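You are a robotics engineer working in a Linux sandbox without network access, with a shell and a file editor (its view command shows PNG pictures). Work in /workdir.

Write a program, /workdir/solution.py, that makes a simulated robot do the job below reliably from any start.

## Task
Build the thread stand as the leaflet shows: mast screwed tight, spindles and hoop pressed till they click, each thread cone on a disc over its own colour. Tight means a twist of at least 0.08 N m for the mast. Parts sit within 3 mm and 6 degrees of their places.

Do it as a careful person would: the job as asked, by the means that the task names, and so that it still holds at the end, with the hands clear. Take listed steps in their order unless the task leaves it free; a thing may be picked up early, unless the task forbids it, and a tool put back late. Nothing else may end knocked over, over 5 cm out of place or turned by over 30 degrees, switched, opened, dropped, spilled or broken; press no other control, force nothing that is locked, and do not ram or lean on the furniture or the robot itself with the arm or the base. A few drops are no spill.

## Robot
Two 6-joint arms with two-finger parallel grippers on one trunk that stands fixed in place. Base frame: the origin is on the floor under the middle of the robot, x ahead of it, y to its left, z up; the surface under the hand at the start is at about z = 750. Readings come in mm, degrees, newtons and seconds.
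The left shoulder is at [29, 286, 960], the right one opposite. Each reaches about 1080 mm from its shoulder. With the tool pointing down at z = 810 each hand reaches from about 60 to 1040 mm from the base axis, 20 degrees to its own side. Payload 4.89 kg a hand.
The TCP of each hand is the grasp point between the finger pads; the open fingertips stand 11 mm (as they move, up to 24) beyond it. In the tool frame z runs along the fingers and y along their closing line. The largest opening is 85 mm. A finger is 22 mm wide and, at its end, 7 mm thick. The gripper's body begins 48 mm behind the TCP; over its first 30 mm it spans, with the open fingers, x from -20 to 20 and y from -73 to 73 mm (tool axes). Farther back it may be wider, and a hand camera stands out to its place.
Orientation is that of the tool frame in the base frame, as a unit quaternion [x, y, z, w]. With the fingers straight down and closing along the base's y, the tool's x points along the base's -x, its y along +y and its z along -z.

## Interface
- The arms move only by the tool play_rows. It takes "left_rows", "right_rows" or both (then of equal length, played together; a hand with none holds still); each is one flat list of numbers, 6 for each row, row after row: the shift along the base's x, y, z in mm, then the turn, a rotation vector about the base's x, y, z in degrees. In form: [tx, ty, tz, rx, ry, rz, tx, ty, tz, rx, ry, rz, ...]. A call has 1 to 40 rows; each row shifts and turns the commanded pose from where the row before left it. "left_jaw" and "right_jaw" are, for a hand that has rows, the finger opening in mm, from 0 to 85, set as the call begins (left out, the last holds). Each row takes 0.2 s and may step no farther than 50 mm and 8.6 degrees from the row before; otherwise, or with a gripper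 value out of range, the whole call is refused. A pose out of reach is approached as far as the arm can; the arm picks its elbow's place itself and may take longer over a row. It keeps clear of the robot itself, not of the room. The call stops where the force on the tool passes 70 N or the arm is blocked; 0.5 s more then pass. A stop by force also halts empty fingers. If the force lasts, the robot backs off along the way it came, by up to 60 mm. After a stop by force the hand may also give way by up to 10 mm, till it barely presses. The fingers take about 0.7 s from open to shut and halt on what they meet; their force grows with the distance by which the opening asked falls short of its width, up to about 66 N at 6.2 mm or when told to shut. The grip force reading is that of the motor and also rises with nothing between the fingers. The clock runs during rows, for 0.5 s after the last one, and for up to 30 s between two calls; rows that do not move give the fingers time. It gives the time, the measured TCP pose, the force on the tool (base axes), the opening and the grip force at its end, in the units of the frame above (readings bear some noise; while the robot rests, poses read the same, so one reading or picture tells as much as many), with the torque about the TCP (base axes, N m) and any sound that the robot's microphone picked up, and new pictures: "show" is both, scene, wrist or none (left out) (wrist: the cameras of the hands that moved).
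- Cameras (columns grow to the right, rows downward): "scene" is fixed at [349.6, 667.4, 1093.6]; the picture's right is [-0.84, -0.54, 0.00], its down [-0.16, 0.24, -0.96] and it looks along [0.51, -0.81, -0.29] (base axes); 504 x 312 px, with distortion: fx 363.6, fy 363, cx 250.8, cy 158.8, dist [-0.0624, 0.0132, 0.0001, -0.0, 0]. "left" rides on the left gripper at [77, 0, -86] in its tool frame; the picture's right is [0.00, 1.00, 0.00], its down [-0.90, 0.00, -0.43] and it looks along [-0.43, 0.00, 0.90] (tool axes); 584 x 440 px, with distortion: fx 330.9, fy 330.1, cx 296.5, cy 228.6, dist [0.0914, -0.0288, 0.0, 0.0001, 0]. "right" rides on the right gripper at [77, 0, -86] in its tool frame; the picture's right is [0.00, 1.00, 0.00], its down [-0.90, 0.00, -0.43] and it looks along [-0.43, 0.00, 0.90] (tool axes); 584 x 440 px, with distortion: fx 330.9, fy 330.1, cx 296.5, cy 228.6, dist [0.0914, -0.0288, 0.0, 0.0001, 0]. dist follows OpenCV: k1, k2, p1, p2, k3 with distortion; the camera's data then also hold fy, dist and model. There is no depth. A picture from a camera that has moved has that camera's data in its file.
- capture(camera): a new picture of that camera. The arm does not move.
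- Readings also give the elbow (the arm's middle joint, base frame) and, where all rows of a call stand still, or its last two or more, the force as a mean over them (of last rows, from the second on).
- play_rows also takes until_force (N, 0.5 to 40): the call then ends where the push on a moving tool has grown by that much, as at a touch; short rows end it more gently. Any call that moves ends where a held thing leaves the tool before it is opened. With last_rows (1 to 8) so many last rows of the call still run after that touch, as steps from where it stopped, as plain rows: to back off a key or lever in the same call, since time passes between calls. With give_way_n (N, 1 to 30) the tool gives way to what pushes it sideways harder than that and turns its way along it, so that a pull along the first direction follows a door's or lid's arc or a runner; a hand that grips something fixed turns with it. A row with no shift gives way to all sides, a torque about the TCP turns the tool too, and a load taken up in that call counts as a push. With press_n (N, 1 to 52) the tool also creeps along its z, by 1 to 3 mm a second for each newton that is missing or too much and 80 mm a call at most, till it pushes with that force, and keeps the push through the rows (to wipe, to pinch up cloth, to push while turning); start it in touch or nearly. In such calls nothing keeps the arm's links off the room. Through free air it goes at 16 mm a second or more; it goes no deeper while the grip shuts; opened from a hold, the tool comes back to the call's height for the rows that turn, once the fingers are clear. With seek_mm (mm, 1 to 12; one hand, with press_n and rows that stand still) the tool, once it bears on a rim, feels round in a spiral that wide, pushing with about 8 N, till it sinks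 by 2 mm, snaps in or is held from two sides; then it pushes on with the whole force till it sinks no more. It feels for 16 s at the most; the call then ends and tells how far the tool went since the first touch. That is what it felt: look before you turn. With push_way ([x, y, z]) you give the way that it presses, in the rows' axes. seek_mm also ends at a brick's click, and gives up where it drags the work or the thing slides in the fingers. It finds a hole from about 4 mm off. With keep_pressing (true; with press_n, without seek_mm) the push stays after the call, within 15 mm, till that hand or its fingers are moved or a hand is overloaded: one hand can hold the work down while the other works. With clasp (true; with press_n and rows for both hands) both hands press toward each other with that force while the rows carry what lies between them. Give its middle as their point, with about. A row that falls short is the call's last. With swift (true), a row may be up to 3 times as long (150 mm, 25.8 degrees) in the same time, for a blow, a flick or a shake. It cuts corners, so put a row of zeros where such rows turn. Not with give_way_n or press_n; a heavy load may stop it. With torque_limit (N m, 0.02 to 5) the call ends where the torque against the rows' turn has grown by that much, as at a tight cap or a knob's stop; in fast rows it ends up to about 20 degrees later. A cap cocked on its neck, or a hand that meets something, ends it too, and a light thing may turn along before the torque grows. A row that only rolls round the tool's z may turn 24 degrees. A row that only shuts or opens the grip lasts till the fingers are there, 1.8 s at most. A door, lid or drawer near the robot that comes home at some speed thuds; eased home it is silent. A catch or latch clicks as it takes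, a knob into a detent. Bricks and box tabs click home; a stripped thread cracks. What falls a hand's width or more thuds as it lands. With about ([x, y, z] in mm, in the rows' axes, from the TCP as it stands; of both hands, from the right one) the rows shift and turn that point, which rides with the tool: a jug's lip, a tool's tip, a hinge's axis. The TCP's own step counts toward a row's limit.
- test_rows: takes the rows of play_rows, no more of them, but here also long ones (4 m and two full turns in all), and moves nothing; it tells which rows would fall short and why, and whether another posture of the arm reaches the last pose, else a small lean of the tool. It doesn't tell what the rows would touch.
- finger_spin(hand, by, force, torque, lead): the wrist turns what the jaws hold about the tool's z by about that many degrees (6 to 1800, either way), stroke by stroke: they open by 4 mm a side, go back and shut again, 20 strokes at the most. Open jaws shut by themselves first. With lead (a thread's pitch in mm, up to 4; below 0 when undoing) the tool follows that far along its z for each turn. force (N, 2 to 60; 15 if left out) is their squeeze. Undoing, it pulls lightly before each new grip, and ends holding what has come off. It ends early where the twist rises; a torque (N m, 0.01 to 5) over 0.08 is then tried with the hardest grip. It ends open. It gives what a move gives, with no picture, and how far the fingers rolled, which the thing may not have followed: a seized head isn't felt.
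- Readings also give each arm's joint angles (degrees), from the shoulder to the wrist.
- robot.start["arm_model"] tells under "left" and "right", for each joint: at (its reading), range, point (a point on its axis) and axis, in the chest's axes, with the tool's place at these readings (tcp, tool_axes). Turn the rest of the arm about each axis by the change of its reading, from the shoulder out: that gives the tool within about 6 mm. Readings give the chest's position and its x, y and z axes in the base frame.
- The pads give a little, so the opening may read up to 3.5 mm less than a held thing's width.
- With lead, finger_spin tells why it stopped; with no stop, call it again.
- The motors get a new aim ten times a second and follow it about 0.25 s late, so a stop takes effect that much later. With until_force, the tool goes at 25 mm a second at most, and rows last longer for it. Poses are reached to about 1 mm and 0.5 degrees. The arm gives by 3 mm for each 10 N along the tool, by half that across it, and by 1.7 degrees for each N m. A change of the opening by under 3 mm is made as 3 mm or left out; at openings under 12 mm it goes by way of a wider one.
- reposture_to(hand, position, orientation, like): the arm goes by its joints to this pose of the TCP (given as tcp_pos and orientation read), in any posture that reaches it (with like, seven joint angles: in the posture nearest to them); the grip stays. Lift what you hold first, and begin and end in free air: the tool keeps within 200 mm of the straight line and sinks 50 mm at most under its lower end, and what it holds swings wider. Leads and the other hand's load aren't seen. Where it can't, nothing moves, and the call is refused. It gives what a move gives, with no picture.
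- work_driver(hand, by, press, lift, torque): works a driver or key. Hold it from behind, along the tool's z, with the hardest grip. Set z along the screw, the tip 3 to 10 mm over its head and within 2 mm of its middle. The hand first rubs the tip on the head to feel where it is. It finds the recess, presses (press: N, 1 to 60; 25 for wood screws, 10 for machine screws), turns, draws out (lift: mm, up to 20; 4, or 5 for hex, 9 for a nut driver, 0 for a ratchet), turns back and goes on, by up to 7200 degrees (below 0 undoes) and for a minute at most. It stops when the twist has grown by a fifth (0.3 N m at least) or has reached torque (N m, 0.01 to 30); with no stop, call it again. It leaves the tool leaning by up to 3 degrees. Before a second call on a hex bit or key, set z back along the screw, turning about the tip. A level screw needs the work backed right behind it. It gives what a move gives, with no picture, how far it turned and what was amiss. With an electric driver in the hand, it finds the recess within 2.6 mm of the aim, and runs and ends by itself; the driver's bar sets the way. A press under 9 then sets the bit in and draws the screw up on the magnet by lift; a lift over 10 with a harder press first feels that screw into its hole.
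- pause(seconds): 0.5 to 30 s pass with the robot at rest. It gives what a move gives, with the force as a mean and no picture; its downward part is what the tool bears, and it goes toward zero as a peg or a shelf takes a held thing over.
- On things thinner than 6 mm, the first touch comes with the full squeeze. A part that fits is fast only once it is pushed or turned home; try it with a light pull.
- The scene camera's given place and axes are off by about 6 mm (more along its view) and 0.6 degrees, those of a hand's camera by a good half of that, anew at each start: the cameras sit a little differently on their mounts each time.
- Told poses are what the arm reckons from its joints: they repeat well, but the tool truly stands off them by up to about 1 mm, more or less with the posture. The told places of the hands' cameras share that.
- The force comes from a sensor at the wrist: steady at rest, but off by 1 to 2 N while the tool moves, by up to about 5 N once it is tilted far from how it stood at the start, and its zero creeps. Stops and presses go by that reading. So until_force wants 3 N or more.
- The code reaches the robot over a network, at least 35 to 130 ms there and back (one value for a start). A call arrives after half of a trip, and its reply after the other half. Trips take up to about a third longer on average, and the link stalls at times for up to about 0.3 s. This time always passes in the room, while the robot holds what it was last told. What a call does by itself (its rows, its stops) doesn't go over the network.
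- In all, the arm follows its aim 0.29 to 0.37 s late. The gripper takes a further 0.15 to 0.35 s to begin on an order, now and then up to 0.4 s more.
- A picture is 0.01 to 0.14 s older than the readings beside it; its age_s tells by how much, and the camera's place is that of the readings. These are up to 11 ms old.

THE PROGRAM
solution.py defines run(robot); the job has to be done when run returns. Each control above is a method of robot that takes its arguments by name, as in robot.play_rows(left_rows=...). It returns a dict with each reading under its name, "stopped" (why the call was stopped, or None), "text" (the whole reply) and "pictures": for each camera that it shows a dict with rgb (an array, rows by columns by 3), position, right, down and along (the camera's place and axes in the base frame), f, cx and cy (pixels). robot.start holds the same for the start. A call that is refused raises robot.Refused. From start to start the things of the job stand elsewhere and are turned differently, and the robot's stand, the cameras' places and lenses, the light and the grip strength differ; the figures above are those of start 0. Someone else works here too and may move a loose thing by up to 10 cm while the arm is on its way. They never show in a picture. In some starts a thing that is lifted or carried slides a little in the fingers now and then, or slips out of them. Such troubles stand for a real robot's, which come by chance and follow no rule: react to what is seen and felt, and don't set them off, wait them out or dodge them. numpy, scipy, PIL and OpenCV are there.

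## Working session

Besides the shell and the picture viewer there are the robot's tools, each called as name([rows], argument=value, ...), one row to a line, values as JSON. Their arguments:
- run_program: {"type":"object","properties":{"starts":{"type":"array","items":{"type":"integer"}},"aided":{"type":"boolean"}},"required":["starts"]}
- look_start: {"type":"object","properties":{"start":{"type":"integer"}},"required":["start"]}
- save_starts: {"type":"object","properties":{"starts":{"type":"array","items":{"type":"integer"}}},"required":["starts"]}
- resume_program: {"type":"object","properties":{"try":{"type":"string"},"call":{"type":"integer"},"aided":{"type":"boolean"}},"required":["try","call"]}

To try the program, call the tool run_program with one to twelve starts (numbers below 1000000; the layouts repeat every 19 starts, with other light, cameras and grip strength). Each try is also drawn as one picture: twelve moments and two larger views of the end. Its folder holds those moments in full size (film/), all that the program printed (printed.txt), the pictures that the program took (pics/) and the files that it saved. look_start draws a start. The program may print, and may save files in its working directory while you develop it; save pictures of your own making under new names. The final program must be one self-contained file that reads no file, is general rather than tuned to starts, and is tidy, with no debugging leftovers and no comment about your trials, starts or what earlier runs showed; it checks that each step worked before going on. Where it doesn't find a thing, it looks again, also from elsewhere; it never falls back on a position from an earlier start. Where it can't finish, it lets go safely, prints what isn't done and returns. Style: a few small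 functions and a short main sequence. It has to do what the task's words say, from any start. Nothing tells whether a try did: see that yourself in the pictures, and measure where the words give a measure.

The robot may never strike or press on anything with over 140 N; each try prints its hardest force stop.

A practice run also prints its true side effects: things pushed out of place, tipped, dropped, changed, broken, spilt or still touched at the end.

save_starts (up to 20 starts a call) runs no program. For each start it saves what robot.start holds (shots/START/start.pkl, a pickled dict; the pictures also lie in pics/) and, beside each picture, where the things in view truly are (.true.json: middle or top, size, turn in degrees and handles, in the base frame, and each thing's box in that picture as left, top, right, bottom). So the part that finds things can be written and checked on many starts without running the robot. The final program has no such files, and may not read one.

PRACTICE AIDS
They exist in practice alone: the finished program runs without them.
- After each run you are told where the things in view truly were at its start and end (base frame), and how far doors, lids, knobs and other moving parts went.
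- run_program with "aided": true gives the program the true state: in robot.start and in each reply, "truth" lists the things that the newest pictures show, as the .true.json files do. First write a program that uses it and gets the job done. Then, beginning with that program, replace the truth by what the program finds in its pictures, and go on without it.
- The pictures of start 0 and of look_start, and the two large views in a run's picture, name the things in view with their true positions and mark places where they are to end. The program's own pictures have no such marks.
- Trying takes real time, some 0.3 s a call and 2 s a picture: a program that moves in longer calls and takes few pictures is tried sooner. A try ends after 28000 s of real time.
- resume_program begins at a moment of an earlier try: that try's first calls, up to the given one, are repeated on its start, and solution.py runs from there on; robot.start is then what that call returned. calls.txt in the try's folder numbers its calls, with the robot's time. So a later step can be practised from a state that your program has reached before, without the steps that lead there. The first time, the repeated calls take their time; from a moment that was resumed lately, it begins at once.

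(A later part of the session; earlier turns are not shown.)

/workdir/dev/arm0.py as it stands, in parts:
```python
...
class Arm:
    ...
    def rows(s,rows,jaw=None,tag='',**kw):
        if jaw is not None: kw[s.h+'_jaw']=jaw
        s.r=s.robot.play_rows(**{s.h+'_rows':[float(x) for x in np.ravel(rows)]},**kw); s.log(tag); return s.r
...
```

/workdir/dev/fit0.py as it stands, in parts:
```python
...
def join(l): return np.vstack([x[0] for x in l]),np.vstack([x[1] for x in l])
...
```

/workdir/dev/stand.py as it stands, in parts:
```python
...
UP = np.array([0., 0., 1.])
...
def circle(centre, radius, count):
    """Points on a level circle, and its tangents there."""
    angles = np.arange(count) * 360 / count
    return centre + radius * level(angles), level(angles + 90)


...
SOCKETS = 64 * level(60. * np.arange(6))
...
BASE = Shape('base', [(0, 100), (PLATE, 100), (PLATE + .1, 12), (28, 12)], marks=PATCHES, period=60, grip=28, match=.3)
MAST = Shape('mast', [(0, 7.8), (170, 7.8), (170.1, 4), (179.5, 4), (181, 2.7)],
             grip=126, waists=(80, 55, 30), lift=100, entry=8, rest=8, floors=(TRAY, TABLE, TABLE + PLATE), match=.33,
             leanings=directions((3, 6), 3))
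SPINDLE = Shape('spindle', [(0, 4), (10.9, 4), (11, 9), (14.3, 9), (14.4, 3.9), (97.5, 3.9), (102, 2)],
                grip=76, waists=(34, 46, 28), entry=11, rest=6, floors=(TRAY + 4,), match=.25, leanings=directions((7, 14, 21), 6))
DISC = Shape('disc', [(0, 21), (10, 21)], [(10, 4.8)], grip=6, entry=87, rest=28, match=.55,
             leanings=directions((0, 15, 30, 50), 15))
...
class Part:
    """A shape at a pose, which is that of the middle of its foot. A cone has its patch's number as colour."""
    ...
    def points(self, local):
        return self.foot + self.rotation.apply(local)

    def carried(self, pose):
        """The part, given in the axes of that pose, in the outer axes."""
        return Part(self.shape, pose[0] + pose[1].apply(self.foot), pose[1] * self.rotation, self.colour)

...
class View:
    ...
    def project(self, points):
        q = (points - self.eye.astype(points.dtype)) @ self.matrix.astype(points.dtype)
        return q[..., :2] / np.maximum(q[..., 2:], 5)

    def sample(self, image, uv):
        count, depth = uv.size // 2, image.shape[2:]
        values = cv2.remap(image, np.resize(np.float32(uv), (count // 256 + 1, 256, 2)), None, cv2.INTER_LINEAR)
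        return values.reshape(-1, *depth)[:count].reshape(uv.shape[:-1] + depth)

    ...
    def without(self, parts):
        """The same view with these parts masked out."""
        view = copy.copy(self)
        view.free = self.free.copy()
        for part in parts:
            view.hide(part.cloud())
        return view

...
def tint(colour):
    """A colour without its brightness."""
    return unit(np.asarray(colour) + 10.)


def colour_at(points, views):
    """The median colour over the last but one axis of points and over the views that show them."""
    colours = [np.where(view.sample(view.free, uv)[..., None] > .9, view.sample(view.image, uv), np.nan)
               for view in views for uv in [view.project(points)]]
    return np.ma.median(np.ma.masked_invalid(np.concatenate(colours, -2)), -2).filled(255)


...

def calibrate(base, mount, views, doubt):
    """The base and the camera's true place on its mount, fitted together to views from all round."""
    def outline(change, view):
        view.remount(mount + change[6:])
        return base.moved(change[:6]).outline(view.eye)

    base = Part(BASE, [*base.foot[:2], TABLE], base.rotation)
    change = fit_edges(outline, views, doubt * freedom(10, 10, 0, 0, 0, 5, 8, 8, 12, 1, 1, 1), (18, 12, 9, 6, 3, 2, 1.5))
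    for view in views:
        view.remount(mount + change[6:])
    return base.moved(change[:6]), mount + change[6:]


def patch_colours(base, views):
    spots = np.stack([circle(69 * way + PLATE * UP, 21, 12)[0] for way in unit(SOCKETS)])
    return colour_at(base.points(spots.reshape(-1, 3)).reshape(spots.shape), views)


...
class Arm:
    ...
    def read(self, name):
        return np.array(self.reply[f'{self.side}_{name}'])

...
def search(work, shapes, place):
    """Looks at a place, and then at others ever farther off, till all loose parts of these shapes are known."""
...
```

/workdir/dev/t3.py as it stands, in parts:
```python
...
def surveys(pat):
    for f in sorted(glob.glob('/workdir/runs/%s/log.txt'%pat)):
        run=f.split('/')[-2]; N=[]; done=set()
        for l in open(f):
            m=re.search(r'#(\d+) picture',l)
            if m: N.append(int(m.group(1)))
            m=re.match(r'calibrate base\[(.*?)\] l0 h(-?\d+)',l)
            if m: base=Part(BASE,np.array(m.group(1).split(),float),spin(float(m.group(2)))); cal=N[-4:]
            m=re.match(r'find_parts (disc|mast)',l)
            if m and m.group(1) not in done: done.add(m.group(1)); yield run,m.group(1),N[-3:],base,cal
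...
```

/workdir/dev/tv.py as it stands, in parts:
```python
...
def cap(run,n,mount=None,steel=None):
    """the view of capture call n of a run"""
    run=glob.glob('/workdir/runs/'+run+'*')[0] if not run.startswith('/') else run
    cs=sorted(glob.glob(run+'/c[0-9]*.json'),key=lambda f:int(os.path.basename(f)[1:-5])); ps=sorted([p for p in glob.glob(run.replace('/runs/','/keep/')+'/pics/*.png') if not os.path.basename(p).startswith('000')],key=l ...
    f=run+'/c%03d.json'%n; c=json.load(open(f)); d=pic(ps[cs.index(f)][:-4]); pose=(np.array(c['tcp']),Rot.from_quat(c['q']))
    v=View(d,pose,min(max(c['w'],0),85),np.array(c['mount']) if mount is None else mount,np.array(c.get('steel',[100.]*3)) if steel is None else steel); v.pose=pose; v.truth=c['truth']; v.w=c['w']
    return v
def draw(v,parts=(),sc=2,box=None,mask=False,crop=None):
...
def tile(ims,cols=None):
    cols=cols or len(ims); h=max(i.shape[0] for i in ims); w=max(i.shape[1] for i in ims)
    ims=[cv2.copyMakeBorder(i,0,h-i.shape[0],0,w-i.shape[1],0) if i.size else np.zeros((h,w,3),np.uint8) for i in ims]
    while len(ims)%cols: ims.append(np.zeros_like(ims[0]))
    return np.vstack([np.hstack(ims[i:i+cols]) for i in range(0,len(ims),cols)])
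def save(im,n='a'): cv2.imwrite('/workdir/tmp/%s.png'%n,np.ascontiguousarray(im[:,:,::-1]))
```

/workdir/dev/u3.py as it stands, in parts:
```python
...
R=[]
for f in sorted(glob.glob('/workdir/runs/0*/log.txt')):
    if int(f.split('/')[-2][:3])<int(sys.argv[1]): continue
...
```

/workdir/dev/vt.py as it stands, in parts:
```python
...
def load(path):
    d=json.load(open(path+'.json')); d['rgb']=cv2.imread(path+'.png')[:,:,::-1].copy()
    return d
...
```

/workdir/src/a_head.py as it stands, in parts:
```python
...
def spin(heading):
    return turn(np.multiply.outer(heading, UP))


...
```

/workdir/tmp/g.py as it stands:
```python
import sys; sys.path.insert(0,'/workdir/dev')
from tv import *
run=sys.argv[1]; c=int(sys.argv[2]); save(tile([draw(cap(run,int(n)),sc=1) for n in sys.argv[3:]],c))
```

```bash
cd /workdir; dev/v 038_start196 'PRINT' 1 12 4 200; grep -E "settle_rod|found|^plan|PRINT|check_base" runs/038_start196/log.txt | sed -n '/slipped/,$p' | cut -c1-170 | awk '!/^plan.*None/ || !s++ {print} /PRINT/{s=0}' | head -60
```

```text
 #187 t592 r rows=12 jaw=23.8 [764.5 -199.6 921.4] h6 l0 F [-0.2 -0.1 0.4] w 23.7 0.1 
#188 recheck spindle[764.4 -199.0 762.0] l0 h-0 err[-0.6 1.0 0.0] d[-0.1 0.8] m0.52 
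 #189 t597 r uf=5 rows=20 [764.4 -198.4 850.5] h6 l0 F [-0.2 0.1 0.9] w 23.7 0.0 
#190 recheck spindle[764.1 -199.2 762.0] l0 h-0 err[-0.9 0.8 0.0] d[-0.3 -0.2] m0.65 
 #191 t599 r rows=6 jaw=0.0 [764.5 -198.5 850.6] h6 l0 F [0.2 -0.7 0.9] w 8.0 49.9 
 #192 t601 r uf=12 rows=6 [764.4 -198.5 864.6] h6 l0 F [0.1 -0.2 -0.2] w 8.0 50.5 
 #193 t603 r rows=7 [763.8 -198.6 894.2] h6 l0 F [-0.7 -0.4 -0.2] w 8.0 49.7 
#194 fit_load n1 gain 0.00 d[-0.3 1.0 -0.5] sw-0.2 [0.63, 0.46, -0.14] spindle[763.7 -197.6 806.2] l0 h-0 err[-0.5 1.4 0.2] 
 #195 t607 r rows=17 [652.9 20.1 924.3] h-11 l0 F [0.0 -0.8 0.4] w 0.0 40.1 ['row 13: the held thing left the tool']
PRINT Trouble: the spindle slipped out of the fingers.
 #196 t609 r rows=6 jaw=16.0 [652.8 20.2 924.4] h-11 l0 F [-0.3 -0.6 0.3] w 16.0 0.0 
 #197 t611 r rows=6 [653.1 20.2 994.0] h-11 l0 F [-0.1 -0.6 -0.2] w 16.0 0.1 
 #198 t617 r rows=25 [420.3 -418.9 1170.3] h-0 l0 F [0.1 -0.1 0.3] w 16.0 0.0 
 #199 t622 l rows=20 jaw=85.0 [580.7 55.5 1055.9] h-0 l2 F [-0.4 0.1 0.4] w 84.8 0.0 
PRINT Trouble: the spindle slipped out of the fingers.
check_base True base[707.0  54.0 750.0] l0 h-27 err[ 0.0 -1.0  0.0] m0.68 
PRINT Trouble: the spindle is not on its seat.
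check_base True base[706.7  54.3 750.0] l0 h-27 err[-0.3 -0.7  0.0] m0.69 
settle_rod spindle[711.6  24.1 774.0] l93 h1 err[-0.2  0.4  0.3] m0.46[0.23, -0.05, 0.7] axis[-0.9, 0.44, -0.05] (1.3s)
found spindle[711.6  24.1 774.0] l93 h1 err[-0.2  0.4  0.3] m0.46[0.23, -0.05, 0.7]
plan spindle[711.6  24.1 774.0] l93 h1 err[-0.2  0.4  0.3] -> None 
plan spindle[697.6  -4.7 774.0] l93 h1 err[-14.2 -28.4   0.3] -> right held [-28.0   0.0  23.3] t90 side 
PRINT Trouble: the spindle had to be shifted.
check_base True base[706.9  54.3 750.0] l0 h-27 err[-0.1 -0.7  0.0] m0.69 
settle_rod spindle[710.8  25.7 773.6] l92 h1 err[-1.2  0.6  0.4] m0.44[0.19, -0.12, 0.71] axis[-0.9, 0.43, -0.04] (1.3s)
found spindle[710.8  25.7 773.6] l92 h1 err[-1.2  0.6  0.4] m0.44[0.19, -0.12, 0.71]
plan spindle[710.8  25.7 773.6] l92 h1 err[-1.2  0.6  0.4] -> None 
plan spindle[697.1  -3.2 773.6] l92 h1 err[-14.9 -28.3   0.4] -> right held [-28.0   0.0  23.0] t90 side 
PRINT Trouble: the spindle had to be shifted.
check_base True base[707.0  53.8 750.0] l0 h-27 err[-0.0 -1.2  0.0] m0.69 
settle_rod spindle[710.7  25.4 773.6] l93 h1 err[-1.8  1.4  0.2] m0.45[0.17, -0.12, 0.71] axis[-0.89, 0.45, -0.05] (1.4s)
found spindle[710.7  25.4 773.6] l93 h1 err[-1.8  1.4  0.2] m0.45[0.17, -0.12, 0.71]
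plan spindle[710.7  25.4 773.6] l93 h1 err[-1.8  1.4  0.2] -> None 
plan spindle[696.3  -3.1 773.6] l93 h1 err[-16.2 -27.2   0.2] -> right held [-46.0   0.0  19.1] t90 side 
PRINT Trouble: the spindle had to be shifted.
check_base True base[706.6  54.0 750.0] l0 h-27 err[-0.4 -1.0  0.0] m0.68 
settle_rod spindle[710.5  25.5 773.3] l92 h2 err[-2.0  1.5  0.1] m0.45[0.19, -0.1, 0.73] axis[-0.89, 0.45, -0.04] (1.4s)
found spindle[710.5  25.5 773.3] l92 h2 err[-2.0  1.5  0.1] m0.45[0.19, -0.1, 0.73]
plan spindle[710.5  25.5 773.3] l92 h2 err[-2.0  1.5  0.1] -> None 
PRINT Trouble: the spindle had to be shifted.
check_base True base[706.8  54.3 750.0] l0 h-27 err[-0.2 -0.7  0.0] m0.67 
settle_rod spindle[679.6  40.4 773.7] l94 h1 err[-1.8  1.3  0.5] m0.45[0.21, -0.04, 0.72] axis[-0.87, 0.49, -0.06] (1.4s)
found spindle[679.6  40.4 773.7] l94 h1 err[-1.8  1.3  0.5] m0.45[0.21, -0.04, 0.72]
plan spindle[679.6  40.4 773.7] l94 h1 err[-1.8  1.3  0.5] -> None 
PRINT Trouble: the spindle had to be shifted.
check_base True base[707.0  54.3 750.0] l0 h-27 err[ 0.0 -0.7  0.0] m0.67 
settle_rod spindle[679.5  35.4 773.7] l94 h1 err[-0.4 -0.1  0.3] m0.41[0.18, -0.05, 0.7] axis[-0.84, 0.54, -0.07] (1.2s)
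found spindle[679.5  35.4 773.7] l94 h1 err[-0.4 -0.1  0.3] m0.41[0.18, -0.05, 0.7]
plan spindle[679.5  35.4 773.7] l94 h1 err[-0.4 -0.1  0.3] -> None 
PRINT Trouble: the spindle had to be shifted.
check_base True base[707.0  54.2 750.0] l0 h-27 err[ 0.0 -0.8  0.0] m0.70 
settle_rod spindle[585.7  70.3 774.7] l102 h-1 err[-28.2  20.6 -53.3] m0.10[-0.07, -0.12, 0.12] axis[0.71, 0.67, -0.22] (1.2s)
settle_rod spindle[619.1 -84.2 758.4] l88 h0 err[   1.4 -207.6  -56.5] m0.07[-0.01, -0.21, 0.14] axis[0.63, -0.77, 0.04] (1.2s)
settle_rod spindle[ 623.6 -103.2  759.8] l88 h0 err[ -30.8 -238.0  -55.8] m0.15[0.19, 0.04, 0.24] axis[-0.09, -1.0, 0.03] (1.3s)
settle_rod spindle[ 537.8 -119.0  758.2] l86 h-1 err[ -61.3 -203.0  -55.3] m0.06[0.17, -0.27, 0.13] axis[1.0, -0.0, 0.07] (1.3s)
settle_rod spindle[731.7 174.9 773.4] l102 h-2 err[-16.3  34.2 -54.0] m0.10[-0.01, -0.29, 0.15] axis[-0.88, -0.43, -0.21] (1.1s)
settle_rod spindle[ 613.1 -214.8  763.9] l92 h-0 err[ -33.0 -248.0  -54.8] m0.14[0.02, 0.23, 0.23] axis[0.07, 1.0, -0.03] (1.1s)
settle_rod spindle[ 680.2 -222.1  760.9] l89 h0 err[ -18.1 -322.6  -55.5] m0.11[-0.12, 0.07, 0.16] axis[-0.95, -0.32, 0.01] (1.1s)
settle_rod spindle[615.3 -83.2 760.0] l88 h-0 err[  -1.1 -205.5  -55.6] m0.10[-0.02, -0.23, 0.15] axis[0.66, -0.75, 0.03] (1.2s)
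settle_rod spindle[1008.8  -69.0  779.0] l80 h-2 err[ 303.0 -137.8  -29.3] m0.06[0.07, 0.14, 0.22] axis[-0.05, 0.98, 0.17] (1.2s)
settle_rod spindle[990.4 131.1 786.9] l101 h0 err[288.0 -38.0 -39.6] m0.09[0.19, 0.05, 0.14] axis[0.01, -0.98, -0.19] (1.3s)
settle_rod spindle[ 578.6 -110.9  763.9] l92 h-0 err[ -21.1 -203.3  -55.1] m0.14[0.14, 0.05, 0.17] axis[0.99, -0.17, -0.04] (1.1s)
settle_rod spindle[ 694.2 -184.8  763.3] l93 h-1 err[   9.8 -306.4  -56.1] m0.10[-0.08, -0.01, 0.14] axis[-0.67, -0.74, -0.05] (1.1s)
settle_rod spindle[1008.4 -207.2  770.1] l93 h-0 err[ 299.7 -275.6  -49.6] m0.14[-0.23, -0.42, 0.07] axis[-0.11, 0.99, -0.05] (1.2s)
settle_rod spindle[ 665.2 -223.9  761.3] l88 h1 err[  34.1 -260.6  -54.3] m0.11[-0.07, -0.09, 0.18] axis[0.37, 0.93, 0.03] (1.2s)
settle_rod spindle[ 546.5 -393.2  772.7] l99 h1 err[-103.1 -527.6  -52.0] m0.10[-0.05, -0.17, -0.01] axis[0.01, -0.99, -0.15] (1.0s)
settle_rod spindle[ 554.7 -527.4  770.4] l91 h0 err[ -95.3 -560.4  -47.4] m0.06[-0.03, -0.01, -0.06] axis[-0.0, 1.0, -0.02] (1.1s)
plan spindle[ 819.5 -198.7  762.0] l0 h0 err[ 169.5 -282.7   -4.0] -> right held [-0.0  0.0 88.5] t0 
check_base True base[706.0  55.6 750.0] l0 h-27 err[-1.0  0.6  0.0] m0.67 
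PRINT Trouble: there is no spindle to be had.
check_base True base[707.1  54.1 750.0] l0 h-27 err[ 0.1 -0.9  0.0] m0.69 
settle_rod spindle[ 656.4 -112.3  763.4] l93 h0 err[  26.2 -243.2  -56.3] m0.12[-0.1, -0.06, 0.16] axis[0.39, -0.92, -0.05] (1.2s)
settle_rod spindle[ 576.6 -114.6  761.6] l90 h-0 err[ -22.6 -202.7  -55.7] m0.06[-0.0, -0.01, 0.19] axis[1.0, -0.08, -0.01] (1.2s)
settle_rod spindle[ 575.0 -115.4  764.2] l92 h-1 err[ -24.1 -202.3  -54.2] m0.07[-0.01, 0.03, 0.18] axis[1.0, -0.06, -0.03] (1.2s)
```

```bash
cd /workdir; for k in 0 1 3 4 5; do dev/v 038_start196 'had to be' $k 8 0 150; echo; done; grep -n -B12 'had to be' runs/038_start196/log.txt | grep picture | head -3; grep -A8 'had to be' runs/038_start196/log.txt | grep picture | tr '\n' ' '
```

```text
 #227 t730 r uf=4 rows=31 [664.7 42.2 798.4] h-18 l8 F [-0.4 -0.1 1.7] w 16.0 0.0 ["row 29: touch; the commanded pose now lies on the row's line, as f
 #228 t731 r rows=3 [664.7 42.3 799.6] h-18 l8 F [-0.1 0.0 0.6] w 16.0 0.0 
 #229 t733 r rows=6 jaw=0.0 [665.7 42.2 799.4] h-18 l8 F [-0.1 0.1 0.4] w 0.0 40.5 
 #230 t735 r uf=6 rows=7 [665.2 42.2 817.7] h-19 l8 F [-0.5 0.0 0.4] w 0.0 39.9 
 #231 t738 r uf=12 rows=11 [648.4 6.4 817.4] h-18 l8 F [-0.2 0.2 0.5] w 0.0 40.0 
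 #232 t740 r uf=6 rows=7 [648.0 6.3 801.0] h-19 l8 F [-0.8 -0.3 4.4] w 0.0 40.1 
 #233 t743 r rows=6 jaw=15.8 [647.9 5.9 800.4] h-19 l8 F [-0.8 -1.3 3.7] w 16.0 0.1 
 #234 t744 r rows=4 [645.2 -1.1 858.6] h-19 l8 F [-0.4 -0.1 0.0] w 16.0 0.1 
PRINT Trouble: the spindle had to be shifted.

 #260 t854 r uf=4 rows=31 [663.6 45.6 796.3] h-33 l8 F [0.8 1.8 1.0] w 15.7 0.0 ["row 29: touch; the commanded pose now lies on the row's line, as far
 #261 t855 r rows=3 [663.6 45.6 796.4] h-33 l8 F [0.5 0.7 0.5] w 15.7 0.0 
 #262 t858 r rows=6 jaw=0.0 [663.6 44.9 798.1] h-33 l8 F [-0.4 -0.5 2.8] w 0.0 40.6 
 #263 t859 r uf=6 rows=7 [663.5 45.1 805.3] h-33 l8 F [0.1 0.0 0.2] w 0.0 39.4 ['row 3: the held thing left the tool']
 #264 t862 r uf=12 rows=11 [646.8 8.5 805.8] h-33 l8 F [0.2 0.3 0.3] w 0.0 40.5 
 #265 t863 r uf=6 rows=7 [646.5 8.6 801.0] h-33 l8 F [0.1 -0.2 1.6] w 0.0 39.8 ["row 4: touch; the commanded pose now lies on the row's line, as far a
 #266 t866 r rows=6 jaw=15.8 [646.5 8.6 801.0] h-33 l8 F [0.0 0.0 0.7] w 16.0 0.1 
 #267 t867 r rows=4 [641.8 2.1 860.5] h-33 l8 F [-0.4 0.0 -0.3] w 16.0 0.1 
PRINT Trouble: the spindle had to be shifted.

plan spindle[767.6 -3.3 773.3] l92 h2 err[55.2 -27.4 0.1] -> None 
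 #325 t1094 r rows=16 jaw=0.0 [683.1 -57.7 876.9] h64 l40 F [-0.4 0.3 0.0] w 0.0 39.9 
 #326 t1100 r uf=4 rows=31 [714.7 4.0 789.8] h63 l40 F [-0.2 1.2 0.2] w 0.0 39.9 ["row 30: touch; the commanded pose now lies on the row's line, as fa
 #327 t1102 r rows=3 [714.5 3.9 791.2] h63 l40 F [-0.5 0.3 -0.1] w 0.0 40.4 
 #328 t1104 r rows=6 jaw=0.0 [714.5 3.9 791.1] h63 l40 F [-0.4 0.2 0.0] w 0.0 40.7 
 #329 t1107 r uf=12 rows=11 [678.6 22.0 790.9] h63 l40 F [-0.2 0.0 -0.1] w 0.0 39.9 
 #330 t1109 r rows=6 jaw=0.0 [678.7 22.0 790.9] h63 l40 F [-0.4 0.2 -0.1] w 0.0 40.9 
 #331 t1110 r rows=4 [661.3 -13.0 836.9] h63 l40 F [0.1 1.0 0.1] w 0.0 39.8 
PRINT Trouble: the spindle had to be shifted.

plan spindle[691.3 61.4 773.7] l94 h1 err[9.9 22.3 0.5] -> None 
 #356 t1214 r rows=27 jaw=0.0 [491.8 110.8 875.9] h-14 l40 F [0.7 -0.2 0.2] w 0.0 40.2 
 #357 t1221 r uf=4 rows=31 [559.8 93.1 784.7] h-14 l40 F [0.5 -0.5 -0.3] w 0.0 40.0 
 #358 t1223 r rows=3 [559.9 93.0 785.7] h-14 l40 F [0.7 -0.1 -0.3] w 0.0 40.4 
 #359 t1225 r rows=6 jaw=0.0 [559.8 93.0 785.6] h-14 l40 F [1.0 -0.1 -0.2] w 0.0 40.1 
 #360 t1227 r uf=12 rows=9 [585.4 78.1 786.0] h-14 l40 F [0.1 0.0 0.1] w 0.0 40.2 
 #361 t1229 r rows=6 jaw=0.0 [585.3 78.2 786.0] h-14 l40 F [0.4 0.0 0.1] w 0.0 40.8 
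 #362 t1231 r rows=4 [548.5 87.5 832.3] h-14 l40 F [1.0 -0.8 0.2] w 0.0 40.2 
PRINT Trouble: the spindle had to be shifted.

 #386 t1326 l rows=24 [419.8 419.4 1169.7] h-0 l0 F [-0.6 -0.6 0.5] w 85.1 0.0 
 #387 t1333 r rows=29 jaw=0.0 [493.6 105.1 874.6] h80 l40 F [0.8 -0.1 0.1] w 0.0 39.9 
 #388 t1340 r uf=4 rows=31 [564.3 93.1 780.9] h80 l40 F [0.8 -0.4 -0.2] w 0.0 40.3 
 #389 t1341 r rows=3 [564.2 93.4 782.0] h80 l40 F [0.6 -0.4 -0.2] w 0.0 39.9 
 #390 t1343 r rows=6 jaw=0.0 [564.2 93.4 781.9] h80 l40 F [0.7 -0.4 -0.3] w 0.0 40.5 
 #391 t1346 r uf=12 rows=9 [589.4 77.0 782.4] h80 l40 F [0.4 -0.1 0.2] w 0.0 40.5 ['heard: thud']
 #392 t1347 r rows=6 jaw=0.0 [589.4 77.1 782.4] h80 l40 F [0.4 -0.1 0.0] w 0.0 40.4 ['heard: thud']
 #393 t1349 r rows=4 [551.2 83.2 828.6] h80 l40 F [1.2 -0.2 -0.1] w 0.0 40.4 
PRINT Trouble: the spindle had to be shifted.

  #239 picture   #272 picture   #305 picture   #336 picture   #367 picture   #369 picture   #398 picture   #400 picture 
```

```bash
cd /workdir; cat dev/tv.py; dev/py tmp/g.py 038_start196 3 220 222 224 380 382 384
```

```text
import sys; sys.path.insert(0,'/workdir/dev')
import json, glob, time, os, numpy as np, cv2
import stand as S
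from stand import *
np.set_printoptions(precision=2,suppress=True,linewidth=170)
def pic(path):
    d=json.load(open(path+'.json')); d['rgb']=cv2.imread(path+'.png')[:,:,::-1].copy()
    for k in ('position','right','down','along'): d[k]=np.array(d[k])
    return d
def cap(run,n,mount=None,steel=None):
    """the view of capture call n of a run"""
    run=glob.glob('/workdir/runs/'+run+'*')[0] if not run.startswith('/') else run
    cs=sorted(glob.glob(run+'/c[0-9]*.json'),key=lambda f:int(os.path.basename(f)[1:-5])); ps=sorted([p for p in glob.glob(run.replace('/runs/','/keep/')+'/pics/*.png') if not os.path.basename(p).startswith('000')],key=lambda f:int(os.path.basename(f).split('_')[0]))
    f=run+'/c%03d.json'%n; c=json.load(open(f)); d=pic(ps[cs.index(f)][:-4]); pose=(np.array(c['tcp']),Rot.from_quat(c['q']))
    v=View(d,pose,min(max(c['w'],0),85),np.array(c['mount']) if mount is None else mount,np.array(c.get('steel',[100.]*3)) if steel is None else steel); v.pose=pose; v.truth=c['truth']; v.w=c['w']
    return v
def draw(v,parts=(),sc=2,box=None,mask=False,crop=None):
    im=np.clip(v.image*1.25,0,255)
    if mask: im[v.free<.5]=im[v.free<.5]*.7+[70,0,0]
    im=cv2.resize(im.astype(np.uint8),None,fx=sc,fy=sc,interpolation=cv2.INTER_CUBIC); U=[]
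    for p in parts:
        P,T,s=p.outline(v.eye) if hasattr(p,'outline') else p
        uv=(v.project(P[s])+.5)*sc-.5; U.append(uv)
        for q in uv:
            if np.abs(q).max()<1e4: cv2.circle(im,(int(round(q[0]*8)),int(round(q[1]*8))),8,(0,255,255),-1,cv2.LINE_AA,3)
    if crop: x0,y0,x1,y1=[int(c*sc) for c in crop]; return im[y0:y1,x0:x1]
    if box and U:
        uv=np.vstack(U); lo=np.maximum(uv.min(0)-box,0).astype(int); hi=np.maximum(uv.max(0)+box,lo+2).astype(int); im=im[lo[1]:hi[1],lo[0]:hi[0]]
    return im
def tile(ims,cols=None):
    cols=cols or len(ims); h=max(i.shape[0] for i in ims); w=max(i.shape[1] for i in ims)
    ims=[cv2.copyMakeBorder(i,0,h-i.shape[0],0,w-i.shape[1],0) if i.size else np.zeros((h,w,3),np.uint8) for i in ims]
    while len(ims)%cols: ims.append(np.zeros_like(ims[0]))
    return np.vstack([np.hstack(ims[i:i+cols]) for i in range(0,len(ims),cols)])
def save(im,n='a'): cv2.imwrite('/workdir/tmp/%s.png'%n,np.ascontiguousarray(im[:,:,::-1]))Traceback (most recent call last):
  File "/workdir/tmp/g.py", line 3, in <module>
    run=sys.argv[1]; c=int(sys.argv[2]); save(tile([draw(cap(run,int(n)),sc=1) for n in sys.argv[3:]],c))
                                                         ~~~^^^^^^^^^^^^
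  File "/workdir/dev/tv.py", line 14, in cap
    f=run+'/c%03d.json'%n; c=json.load(open(f)); d=pic(ps[cs.index(f)][:-4]); pose=(np.array(c['tcp']),Rot.from_quat(c['q']))
                                       ~~~~^^^
FileNotFoundError: [Errno 2] No such file or directory: '/workdir/runs/038_start196/c380.json'
```

View /workdir/tmp/a.png

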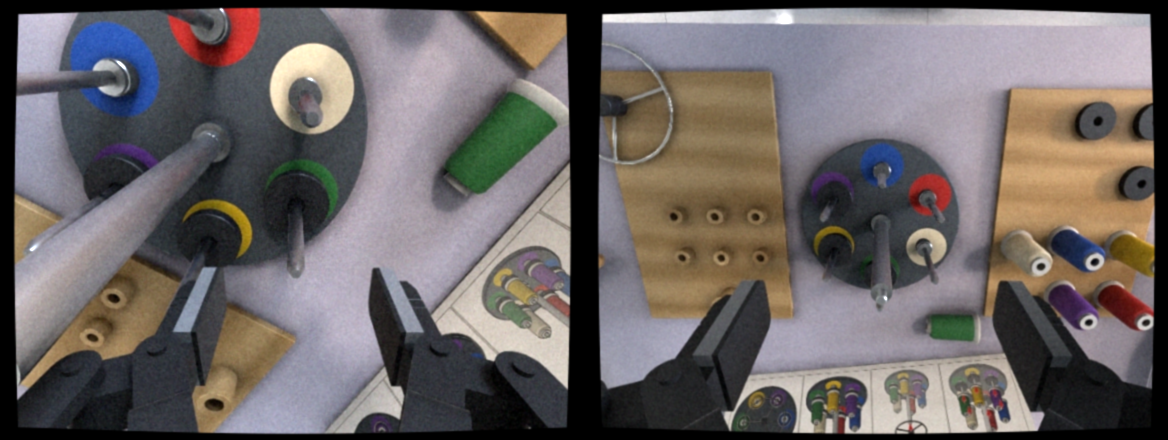

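```bash
cd /workdir; ls runs/038_start196 | grep -E '^c(2[12]|37|38)' | tr '\n' ' '; cat > tmp/h.py <<'EOF'
import sys; sys.path.insert(0,'/workdir/dev')
from tv import *
run=sys.argv[1]; c=int(sys.argv[2]); save(tile([draw(cap(run,int(n)),sc=1.3,crop=(120,40,470,340)) for n in sys.argv[3:]],c))
EOF
dev/py tmp/h.py 038_start196 3 $(ls runs/038_start196 | grep -E '^c(21[5-9]|22[0-5])' | tr -dc '0-9\n' | tail -4 | head -3) $(ls runs/038_start196 | grep -E '^c(37[5-9]|38)' | tr -dc '0-9\n' | tail -4 | head -3)
```

```text
c210.json c212.json c214.json c216.json c218.json c220.json c222.json c224.json c371.json c373.json c375.json c377.json c379.json c381.json c383.json c385.json 
```

View /workdir/tmp/a.png

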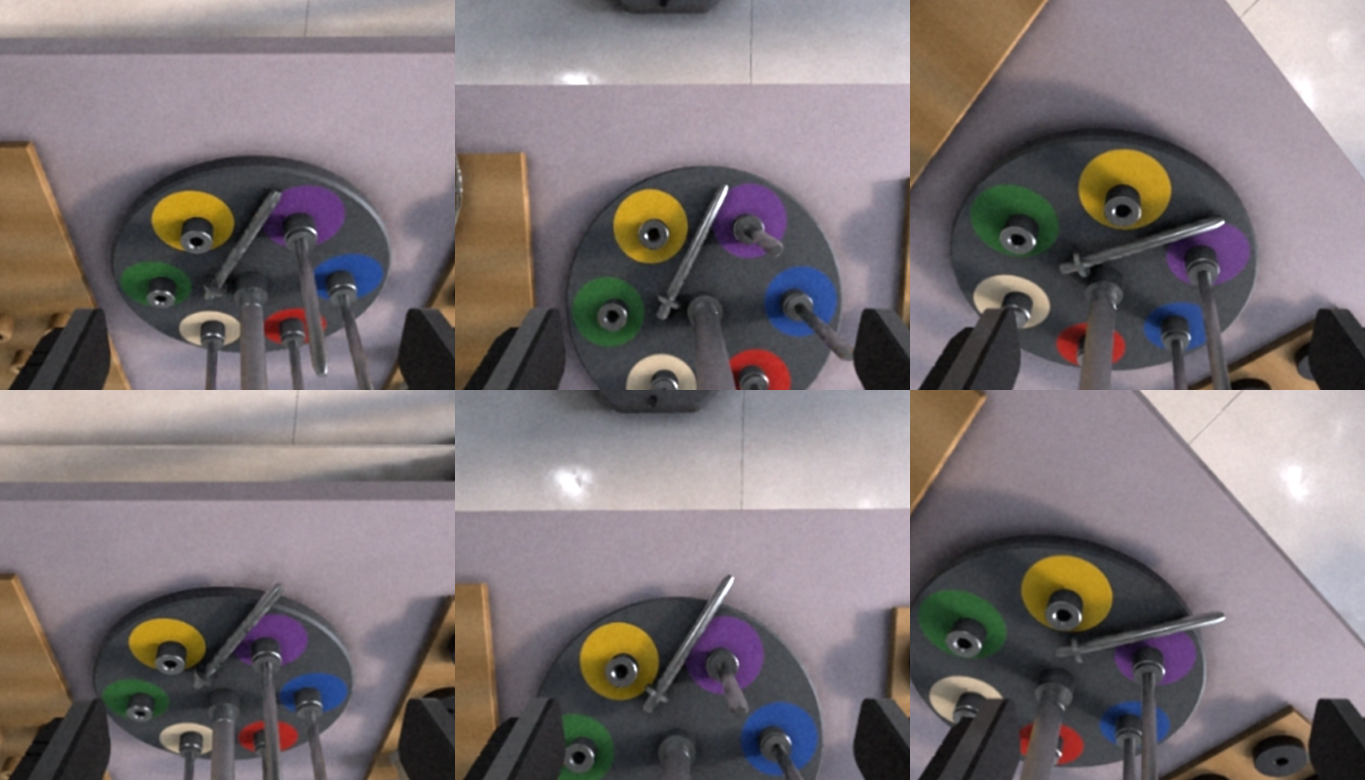

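```bash
cd /workdir; cat > tmp/p1.py <<'EOF'
import json,glob,numpy as np
seen=set(); rows=[]
for f in glob.glob('runs/0*/c[0-9]*.json'):
    try: c=json.load(open(f))
    except Exception: continue
    T=c.get('truth',[]); b=[t for t in T if 'base' in t['name']]
    for t in T:
        k=(f.split('/')[1],t['name'],)+tuple(np.round(np.array(t['centre'])/6))
        if k in seen or not b: continue
        d=np.hypot(*(np.array(t['centre'])-b[0]['centre'])[:2])
        if d<110 and t['centre'][2]<783 and 'base' not in t['name'] and (t['name']!='cone disc' or t['centre'][2]<780):
            seen.add(k); rows.append((t['name'][-7:],round(d),t['centre'][2],t.get('tilt'),k[0]))
for r in sorted(rows): print(*r,end=' | ')
print(); print(b[0] if b else T[:1])
EOF
python3 tmp/p1.py | cut -c1-5000; grep -l -i floor runs/0*/*.txt | head -20
```

```text
spindle 16 771.0 93 036_start178 | spindle 16 774.0 95 035_start150 | spindle 16 774.0 95 035_start150 | spindle 16 774.0 95 035_start150 | spindle 17 771.0 93 036_start178 | spindle 21 771.0 93 021_start76 | spindle 23 775.0 99 017_start67 | spindle 29 771.0 93 036_start178 | spindle 31 771.0 93 036_start178 | spindle 31 771.0 93 036_start178 | spindle 32 771.0 93 036_start178 | spindle 34 771.0 93 035_start157 | spindle 36 775.0 99 037_start185 | spindle 38 771.0 93 021_start76 | spindle 38 771.0 93 022_start110 | spindle 38 778.0 83 021_start88 | spindle 40 773.0 95 035_start150 | spindle 41 771.0 93 019_start75 | spindle 42 771.0 93 021_start90 | spindle 42 771.0 93 035_start157 | spindle 42 771.0 93 038_start196 | spindle 44 775.0 99 035_start157 | spindle 45 771.0 93 035_start150 | spindle 45 771.0 93 037_start189 | spindle 45 775.0 99 035_start157 | spindle 46 771.0 93 021_start80 | spindle 46 777.0 84 021_start84 | spindle 47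 771.0 93 035_start157 | spindle 57 774.0 92 035_start150 | spindle 58 780.0 79 035_start153 | spindle 59 771.0 94 036_start178 | spindle 59 771.0 94 036_start178 | spindle 59 771.0 94 036_start178 | spindle 59 771.0 94 036_start178 | spindle 60 771.0 94 035_start157 | spindle 60 771.0 94 036_start178 | spindle 65 770.0 94 037_start189 | spindle 68 774.0 92 035_start150 | spindle 70 768.0 90 022_start96 | spindle 70 770.0 94 038_start196 | spindle 71 770.0 94 038_start196 | spindle 73 770.0 95 021_start92 | spindle 75 768.0 90 021_start78 | spindle 76 770.0 95 037_start189 | spindle 82 769.0 95 037_start189 | spindle 83 770.0 95 019_start75 | spindle 84 769.0 96 035_start161 | spindle 86 775.0 64 021_start84 | spindle 87 772.0 69 021_start80 | spindle 90 772.0 113 035_start164 | spindle 92 768.0 90 037_start189 | spindle 97 768.0 98 021_start92 | spindle 98 768.0 83 018_start62 | spindle 98 768.0 98 035_start161 | spindle 99 768.0 98 021_start78 | spindle 100 768.0 98 035_start157 | spindle 100 775.0 78 018_start62 | spindle 102 767.0 78 017_start64 | spindle 102 768.0 98 021_start86 | spindle 102 768.0 98 022_start110 | spindle 102 768.0 98 035_start161 | spindle 103 766.0 80 021_start88 | spindle 103 768.0 89 018_start62 | spindle 103 768.0 98 021_start82 | spindle 104 768.0 75 017_start64 | 
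{'name': 'thread stand base', 'centre': [726.0, 29.0, 768.0], 'size': [200.0, 200.0, 36.0], 'yaw': -87.0, 'tilt': 0, 'foot_top_z': [750.0, 786.0]}
```

```bash
cd /workdir; cat > tmp/p2.py <<'EOF'
import glob,re,collections
tot=collections.Counter(); car=collections.Counter(); per=collections.defaultdict(list)
for f in sorted(glob.glob('runs/0*/log.txt')):
    L=open(f).read().split('\n'); n=0; c=0; inj=-99; last=None
    for i,l in enumerate(L):
        if l.startswith('INJECT'): inj=i
        m=re.match(r'plan (\w+?)\d?\[.*-> (left|right)',l)
        if m: last=m.group(1)
        if 'until_force=12 rows=6' in l and last: car[last]+=1; c+=1; last=None
        m=re.search(r'PRINT Trouble: the (\w+) slipped',l)
        if m and i-inj>6: tot[m.group(1)]+=1; n+=1
    r=f.split('/')[1]; per[r[:3]].append('%s:%d/%d'%(r[9:],n,c))
print(tot,car)
for k,v in per.items():
    if k>='015': print(k,' '.join(x for x in v if ':0/' not in x),'of',len(v),'carries',sum(int(x.split('/')[1]) for x in v))
EOF
python3 tmp/p2.py; ls runs/038_start193 | grep -v '^c[0-9]'
```

```text
Counter({'mast': 7, 'disc': 7, 'spindle': 6, 'cone': 5, 'hoop': 1}) Counter({'spindle': 176, 'disc': 98, 'cone': 75, 'mast': 36, 'hoop': 12})
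017  of 8 carries 0
018  of 6 carries 0
019 75:1/0 of 6 carries 0
021 80:1/0 of 10 carries 0
022 113:1/0 99:1/0 of 8 carries 0
023 125:1/0 131:1/0 of 10 carries 0
025  of 1 carries 0
026 140:1/0 146:1/0 of 6 carries 0
027  of 1 carries 0
028  of 1 carries 0
029  of 1 carries 0
030  of 1 carries 0
031  of 1 carries 0
032  of 1 carries 0
033  of 1 carries 0
034  of 1 carries 0
035 157:1/6 168:1/1 of 6 carries 32
036 173:2/16 175:1/26 178:1/7 of 8 carries 136
037 186:1/4 of 10 carries 59
038 190:1/21 191:2/22 193:2/2 194:5/25 196:1/7 of 10 carries 170
calls.txt
film
film.png
log.txt
pics
printed.txt
solution.py
```

```bash
cd /workdir; cat > dev/x1.py <<'EOF'
from tv import *
import re
out=[]
for f in sorted(glob.glob('/workdir/runs/0*/log.txt')):
    run=os.path.dirname(f)
    if not os.path.exists(run.replace('/runs/','/keep/')+'/pics'): continue
    L=open(f).read().split('\n')
    if not any(l.startswith('EMPTY disc') for l in L): continue
    pics=[];base=None;cols={};side=None;done=[]
    for i,l in enumerate(L):
        m=re.match(r'  #(\d+) t\d+ ([lr]) ',l)
        if m: side=m.group(2)
        m=re.match(r'  #(\d+) picture',l)
        if m: pics.append(int(m.group(1)))
        m=re.match(r'(calibrate|check_base True) base\[(.*?)\] l\d+ h(-?\d+)',l)
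        if m:
            base=Part(BASE,[float(x) for x in m.group(2).split()],spin(float(m.group(3))))
            if m.group(1)=='calibrate':
                try: vs=[cap(run,n) for n in pics[-4:]]; cols[side]=(base,patch_colours(base,vs))
                except Exception as e: pass
        m=re.match(r'EMPTY disc (\d) true (\S+)',l)
        if m and side in cols:
            n=int(m.group(1))
            try: vs=[cap(run,k) for k in pics[-n:]]
            except Exception: continue
            T=np.array([t['centre'] for t in vs[-1].truth if t['name']=='cone disc'])
            if len(T)<6: continue
            p=re.search(r'disc\[(.*?)\]',L[i-1]); p=np.array([float(x) for x in p.group(1).split()]) if p else np.zeros(3)
            for k in range(6):
                seat=Part(DISC,SOCKETS[k]+31*UP).carried(base.pose)
                on=np.linalg.norm(T-seat.middle,axis=1).min()<5; this=np.linalg.norm(p-seat.foot)<5
                if not this and n==1: 
                    if on or np.hypot(*(vs[0].project(seat.foot)-[292,200])/[260,170])>1: continue
                c=colour_at(seat.points(circle(0*UP,14,24)[0]),vs); patch=cols[side][1][k]
                out.append((on,this,n,*c,*patch,float(m.group(2)),int(run.split('start')[1])))
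out=np.array(out); np.save('/workdir/tmp/x1.npy',out); print(len(out),out[:,0].sum())
EOF
time dev/py dev/x1.py; cat > tmp/x2.py <<'EOF'
import sys; sys.path.insert(0,'/workdir/dev')
from tv import *
o=np.load('/workdir/tmp/x1.npy'); on=o[:,0]>0; c,p=o[:,3:6],o[:,6:9]
for nm,s in (('max',c.max(1)/p.max(1)),('maxabs',c.max(1)),('chroma',np.ptp(c,axis=1)/np.ptp(p,axis=1)),('dist',np.linalg.norm(c-p,axis=1)/np.linalg.norm(p,axis=1))):
    print(nm,'on',np.sort(s[on])[[0,1,2,-5,-4,-3,-2,-1]],'off',np.sort(s[~on])[[0,1,2,3,4,5,6,7,-2,-1]])
print(o[~on][np.argsort((np.ptp(c,axis=1)/np.ptp(p,axis=1))[~on])[:6]].round())
print(o[on][np.argsort(-(np.ptp(c,axis=1)/np.ptp(p,axis=1))[on])[:6]].round())
EOF
dev/py tmp/x2.py
```

```text
550 188.0
max on [0.14 0.17 0.17 0.57 0.57 0.58 0.58 0.63] off [0.23 0.24 0.28 0.29 0.3  0.3  0.3  0.31 1.27 1.3 ]
maxabs on [21.21 21.36 23.24 46.8  48.05 48.53 52.13 53.65] off [ 37.53  37.72  37.91  38.05  39.13  39.34  40.31  41.07 194.26 197.36]
chroma on [0.   0.   0.   0.45 0.49 0.61 0.69 0.7 ] off [0.01 0.01 0.01 0.02 0.03 0.03 0.03 0.03 1.26 1.3 ]
dist on [0.34 0.35 0.35 0.83 0.83 0.83 0.84 0.85] off [0.02 0.02 0.02 0.02 0.02 0.03 0.03 0.03 0.74 0.75]
[[  0.   0.   1.  71.  71.  71. 151. 142. 127.   1. 194.]
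 [  0.   0.   1.  82.  82.  81. 161. 153. 138.   1. 199.]
 [  0.   0.   1.  80.  79.  79. 139.  53.  50.   0. 116.]
 [  0.   0.   1.  77.  74.  76. 170. 141.  48.   1. 194.]
 [  0.   0.   1.  55.  54.  55. 184. 167. 142.   1. 197.]
 [  0.   0.   1.  40.  40.  41. 176. 163. 134.   1. 172.]]
[[  1.   1.   1.  37.  41.  46. 159. 163. 149.   1. 114.]
 [  1.   1.   1.  35.  37.  44. 166. 162. 153.   1. 173.]
 [  1.   1.   1.  33.  37.  42. 166. 166. 151.   1. 190.]
 [  1.   1.   1.  32.  35.  39. 171. 171. 157.   1. 195.]
 [  1.   0.   3.  28.  31.  35. 171. 171. 157.   0. 195.]
 [  1.   1.   1.  41.  43.  47. 155. 153. 137.   1. 125.]]
real	0m27.407s
user	0m26.339s
sys	0m1.658s
```

```bash
cd /workdir; cat > tmp/x2.py <<'EOF'
import sys; sys.path.insert(0,'/workdir/dev')
from tv import *
o=np.load('/workdir/tmp/x1.npy'); on=o[:,0]>0; c,p=o[:,3:6],o[:,6:9]
d=np.linalg.norm(c-p,axis=1)/np.linalg.norm(p,axis=1)
g=np.linalg.norm(c-36,axis=1)/np.linalg.norm(p-36,axis=1)
for nm,s in (('grey',g),):
  for n in (1,3):
    for this in (1,0):
        m=(o[:,2]==n)&(o[:,1]==this)
        print(nm,n,this,'on',(m&on).sum(),np.sort(s[m&on])[-5:],'off',(m&~on).sum(),np.sort(s[m&~on])[:24])
m=~on&(o[:,1]==1); print(np.c_[o[m].round(),g[m]])
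EOF
dev/py tmp/x2.py
```

```text
grey 1 1 on 143 [0.28 0.35 0.37 0.38 0.47] off 0 []
grey 1 0 on 0 [] off 341 [0.04 0.05 0.06 0.08 0.08 0.08 0.09 0.1  0.1  0.11 0.11 0.12 0.12 0.14 0.14 0.14 0.14 0.14 0.14 0.15 0.15 0.16 0.16 0.17]
grey 3 1 on 5 [0.09 0.4  0.53 0.59 0.6 ] off 0 []
grey 3 0 on 40 [0.28 0.3  0.31 0.33 0.64] off 21 [0.26 0.32 0.35 0.36 0.42 0.43 0.43 0.45 0.46 0.46 0.47 0.49 0.49 0.52 0.53 0.53 0.56 0.57 0.59 0.6  0.62]
[]
```

```bash
cd /workdir; python3 - <<'EOF'
s=open('dev/x1.py').read()
s=s.replace("""                c=colour_at(seat.points(circle(0*UP,14,24)[0]),vs); patch=cols[side][1][k]
                out.append((on,this,n,*c,*patch,float(m.group(2)),int(run.split('start')[1])))""",
"""                patch=cols[side][1][k]
                tall=[Part(MAST,28*UP).carried(base.pose)]+[Part(SPINDLE,SOCKETS[j]+16*UP).carried(base.pose) for j in range(6)]
                P=seat.points(np.vstack([circle(0*UP,r,24)[0] for r in (12,15,18)]))
                C=np.vstack([v.sample(v.image,uv)[v.sample(v.free,uv)>.9] for v in [w.without(tall) for w in vs] for uv in [v.project(P)]])
                out.append((on,this,n,C,patch,float(m.group(2)),int(run.split('start')[1])))""")
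s=s.replace("out=np.array(out); np.save('/workdir/tmp/x1.npy',out); print(len(out),out[:,0].sum())","import pickle; pickle.dump(out,open('/workdir/tmp/x1.pkl','wb'))")
open('dev/x1.py','w').write(s)
EOF
dev/py dev/x1.py; cat > tmp/x2.py <<'EOF'
import sys,pickle; sys.path.insert(0,'/workdir/dev')
from tv import *
O=pickle.load(open('/workdir/tmp/x1.pkl','rb')); o=np.array([x[:3] for x in O],float); on=o[:,0]>0; N=np.array([len(x[3]) for x in O])
def share(C,p,a,t): return (np.linalg.norm(tint(C)-tint(p),axis=1)+a*np.abs(np.log((C.mean(1)+10)/(p.mean()+10)))<t).sum()/(len(C)+1)
for a,t in((.15,.15),(.2,.18),(.2,.22),(.25,.25)):
  s=np.array([share(x[3],x[4],a,t) for x in O]); print(a,t)
  for n in (1,3):
        m=(o[:,2]==n)&(N>15)
        print('  ',n,'on',(m&on).sum(),np.sort(s[m&on])[-6:],'off',(m&~on).sum(),np.sort(s[m&~on])[:14])
print(np.sort(N[(o[:,1]>0)])[:12])
EOF
dev/py tmp/x2.py
```

```text
0.15 0.15
   1 on 143 [0. 0. 0. 0. 0. 0.] off 339 [0.  0.  0.  0.  0.  0.  0.  0.  0.  0.  0.  0.  0.1 0.1]
   3 on 45 [0. 0. 0. 0. 0. 0.] off 21 [0.6  0.63 0.65 0.7  0.7  0.74 0.75 0.75 0.76 0.79 0.8  0.81 0.81 0.83]
0.2 0.18
   1 on 143 [0. 0. 0. 0. 0. 0.] off 339 [0.   0.   0.   0.   0.   0.   0.07 0.1  0.12 0.2  0.25 0.26 0.3  0.3 ]
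   3 on 45 [0. 0. 0. 0. 0. 0.] off 21 [0.63 0.64 0.64 0.7  0.71 0.75 0.76 0.78 0.79 0.79 0.8  0.81 0.81 0.82]
0.2 0.22
   1 on 143 [0.   0.   0.   0.   0.   0.02] off 339 [0.   0.   0.   0.21 0.21 0.35 0.37 0.37 0.41 0.43 0.45 0.45 0.46 0.47]
   3 on 45 [0. 0. 0. 0. 0. 0.] off 21 [0.71 0.72 0.75 0.76 0.78 0.81 0.82 0.82 0.84 0.84 0.85 0.85 0.88 0.88]
0.25 0.25
   1 on 143 [0.   0.   0.02 0.02 0.02 0.04] off 339 [0.   0.   0.   0.32 0.37 0.42 0.44 0.45 0.45 0.45 0.46 0.46 0.47 0.47]
   3 on 45 [0. 0. 0. 0. 0. 0.] off 21 [0.7  0.73 0.77 0.78 0.79 0.81 0.82 0.82 0.84 0.84 0.85 0.86 0.86 0.86]
[29 34 39 39 39 45 45 47 47 47 47 47]
```

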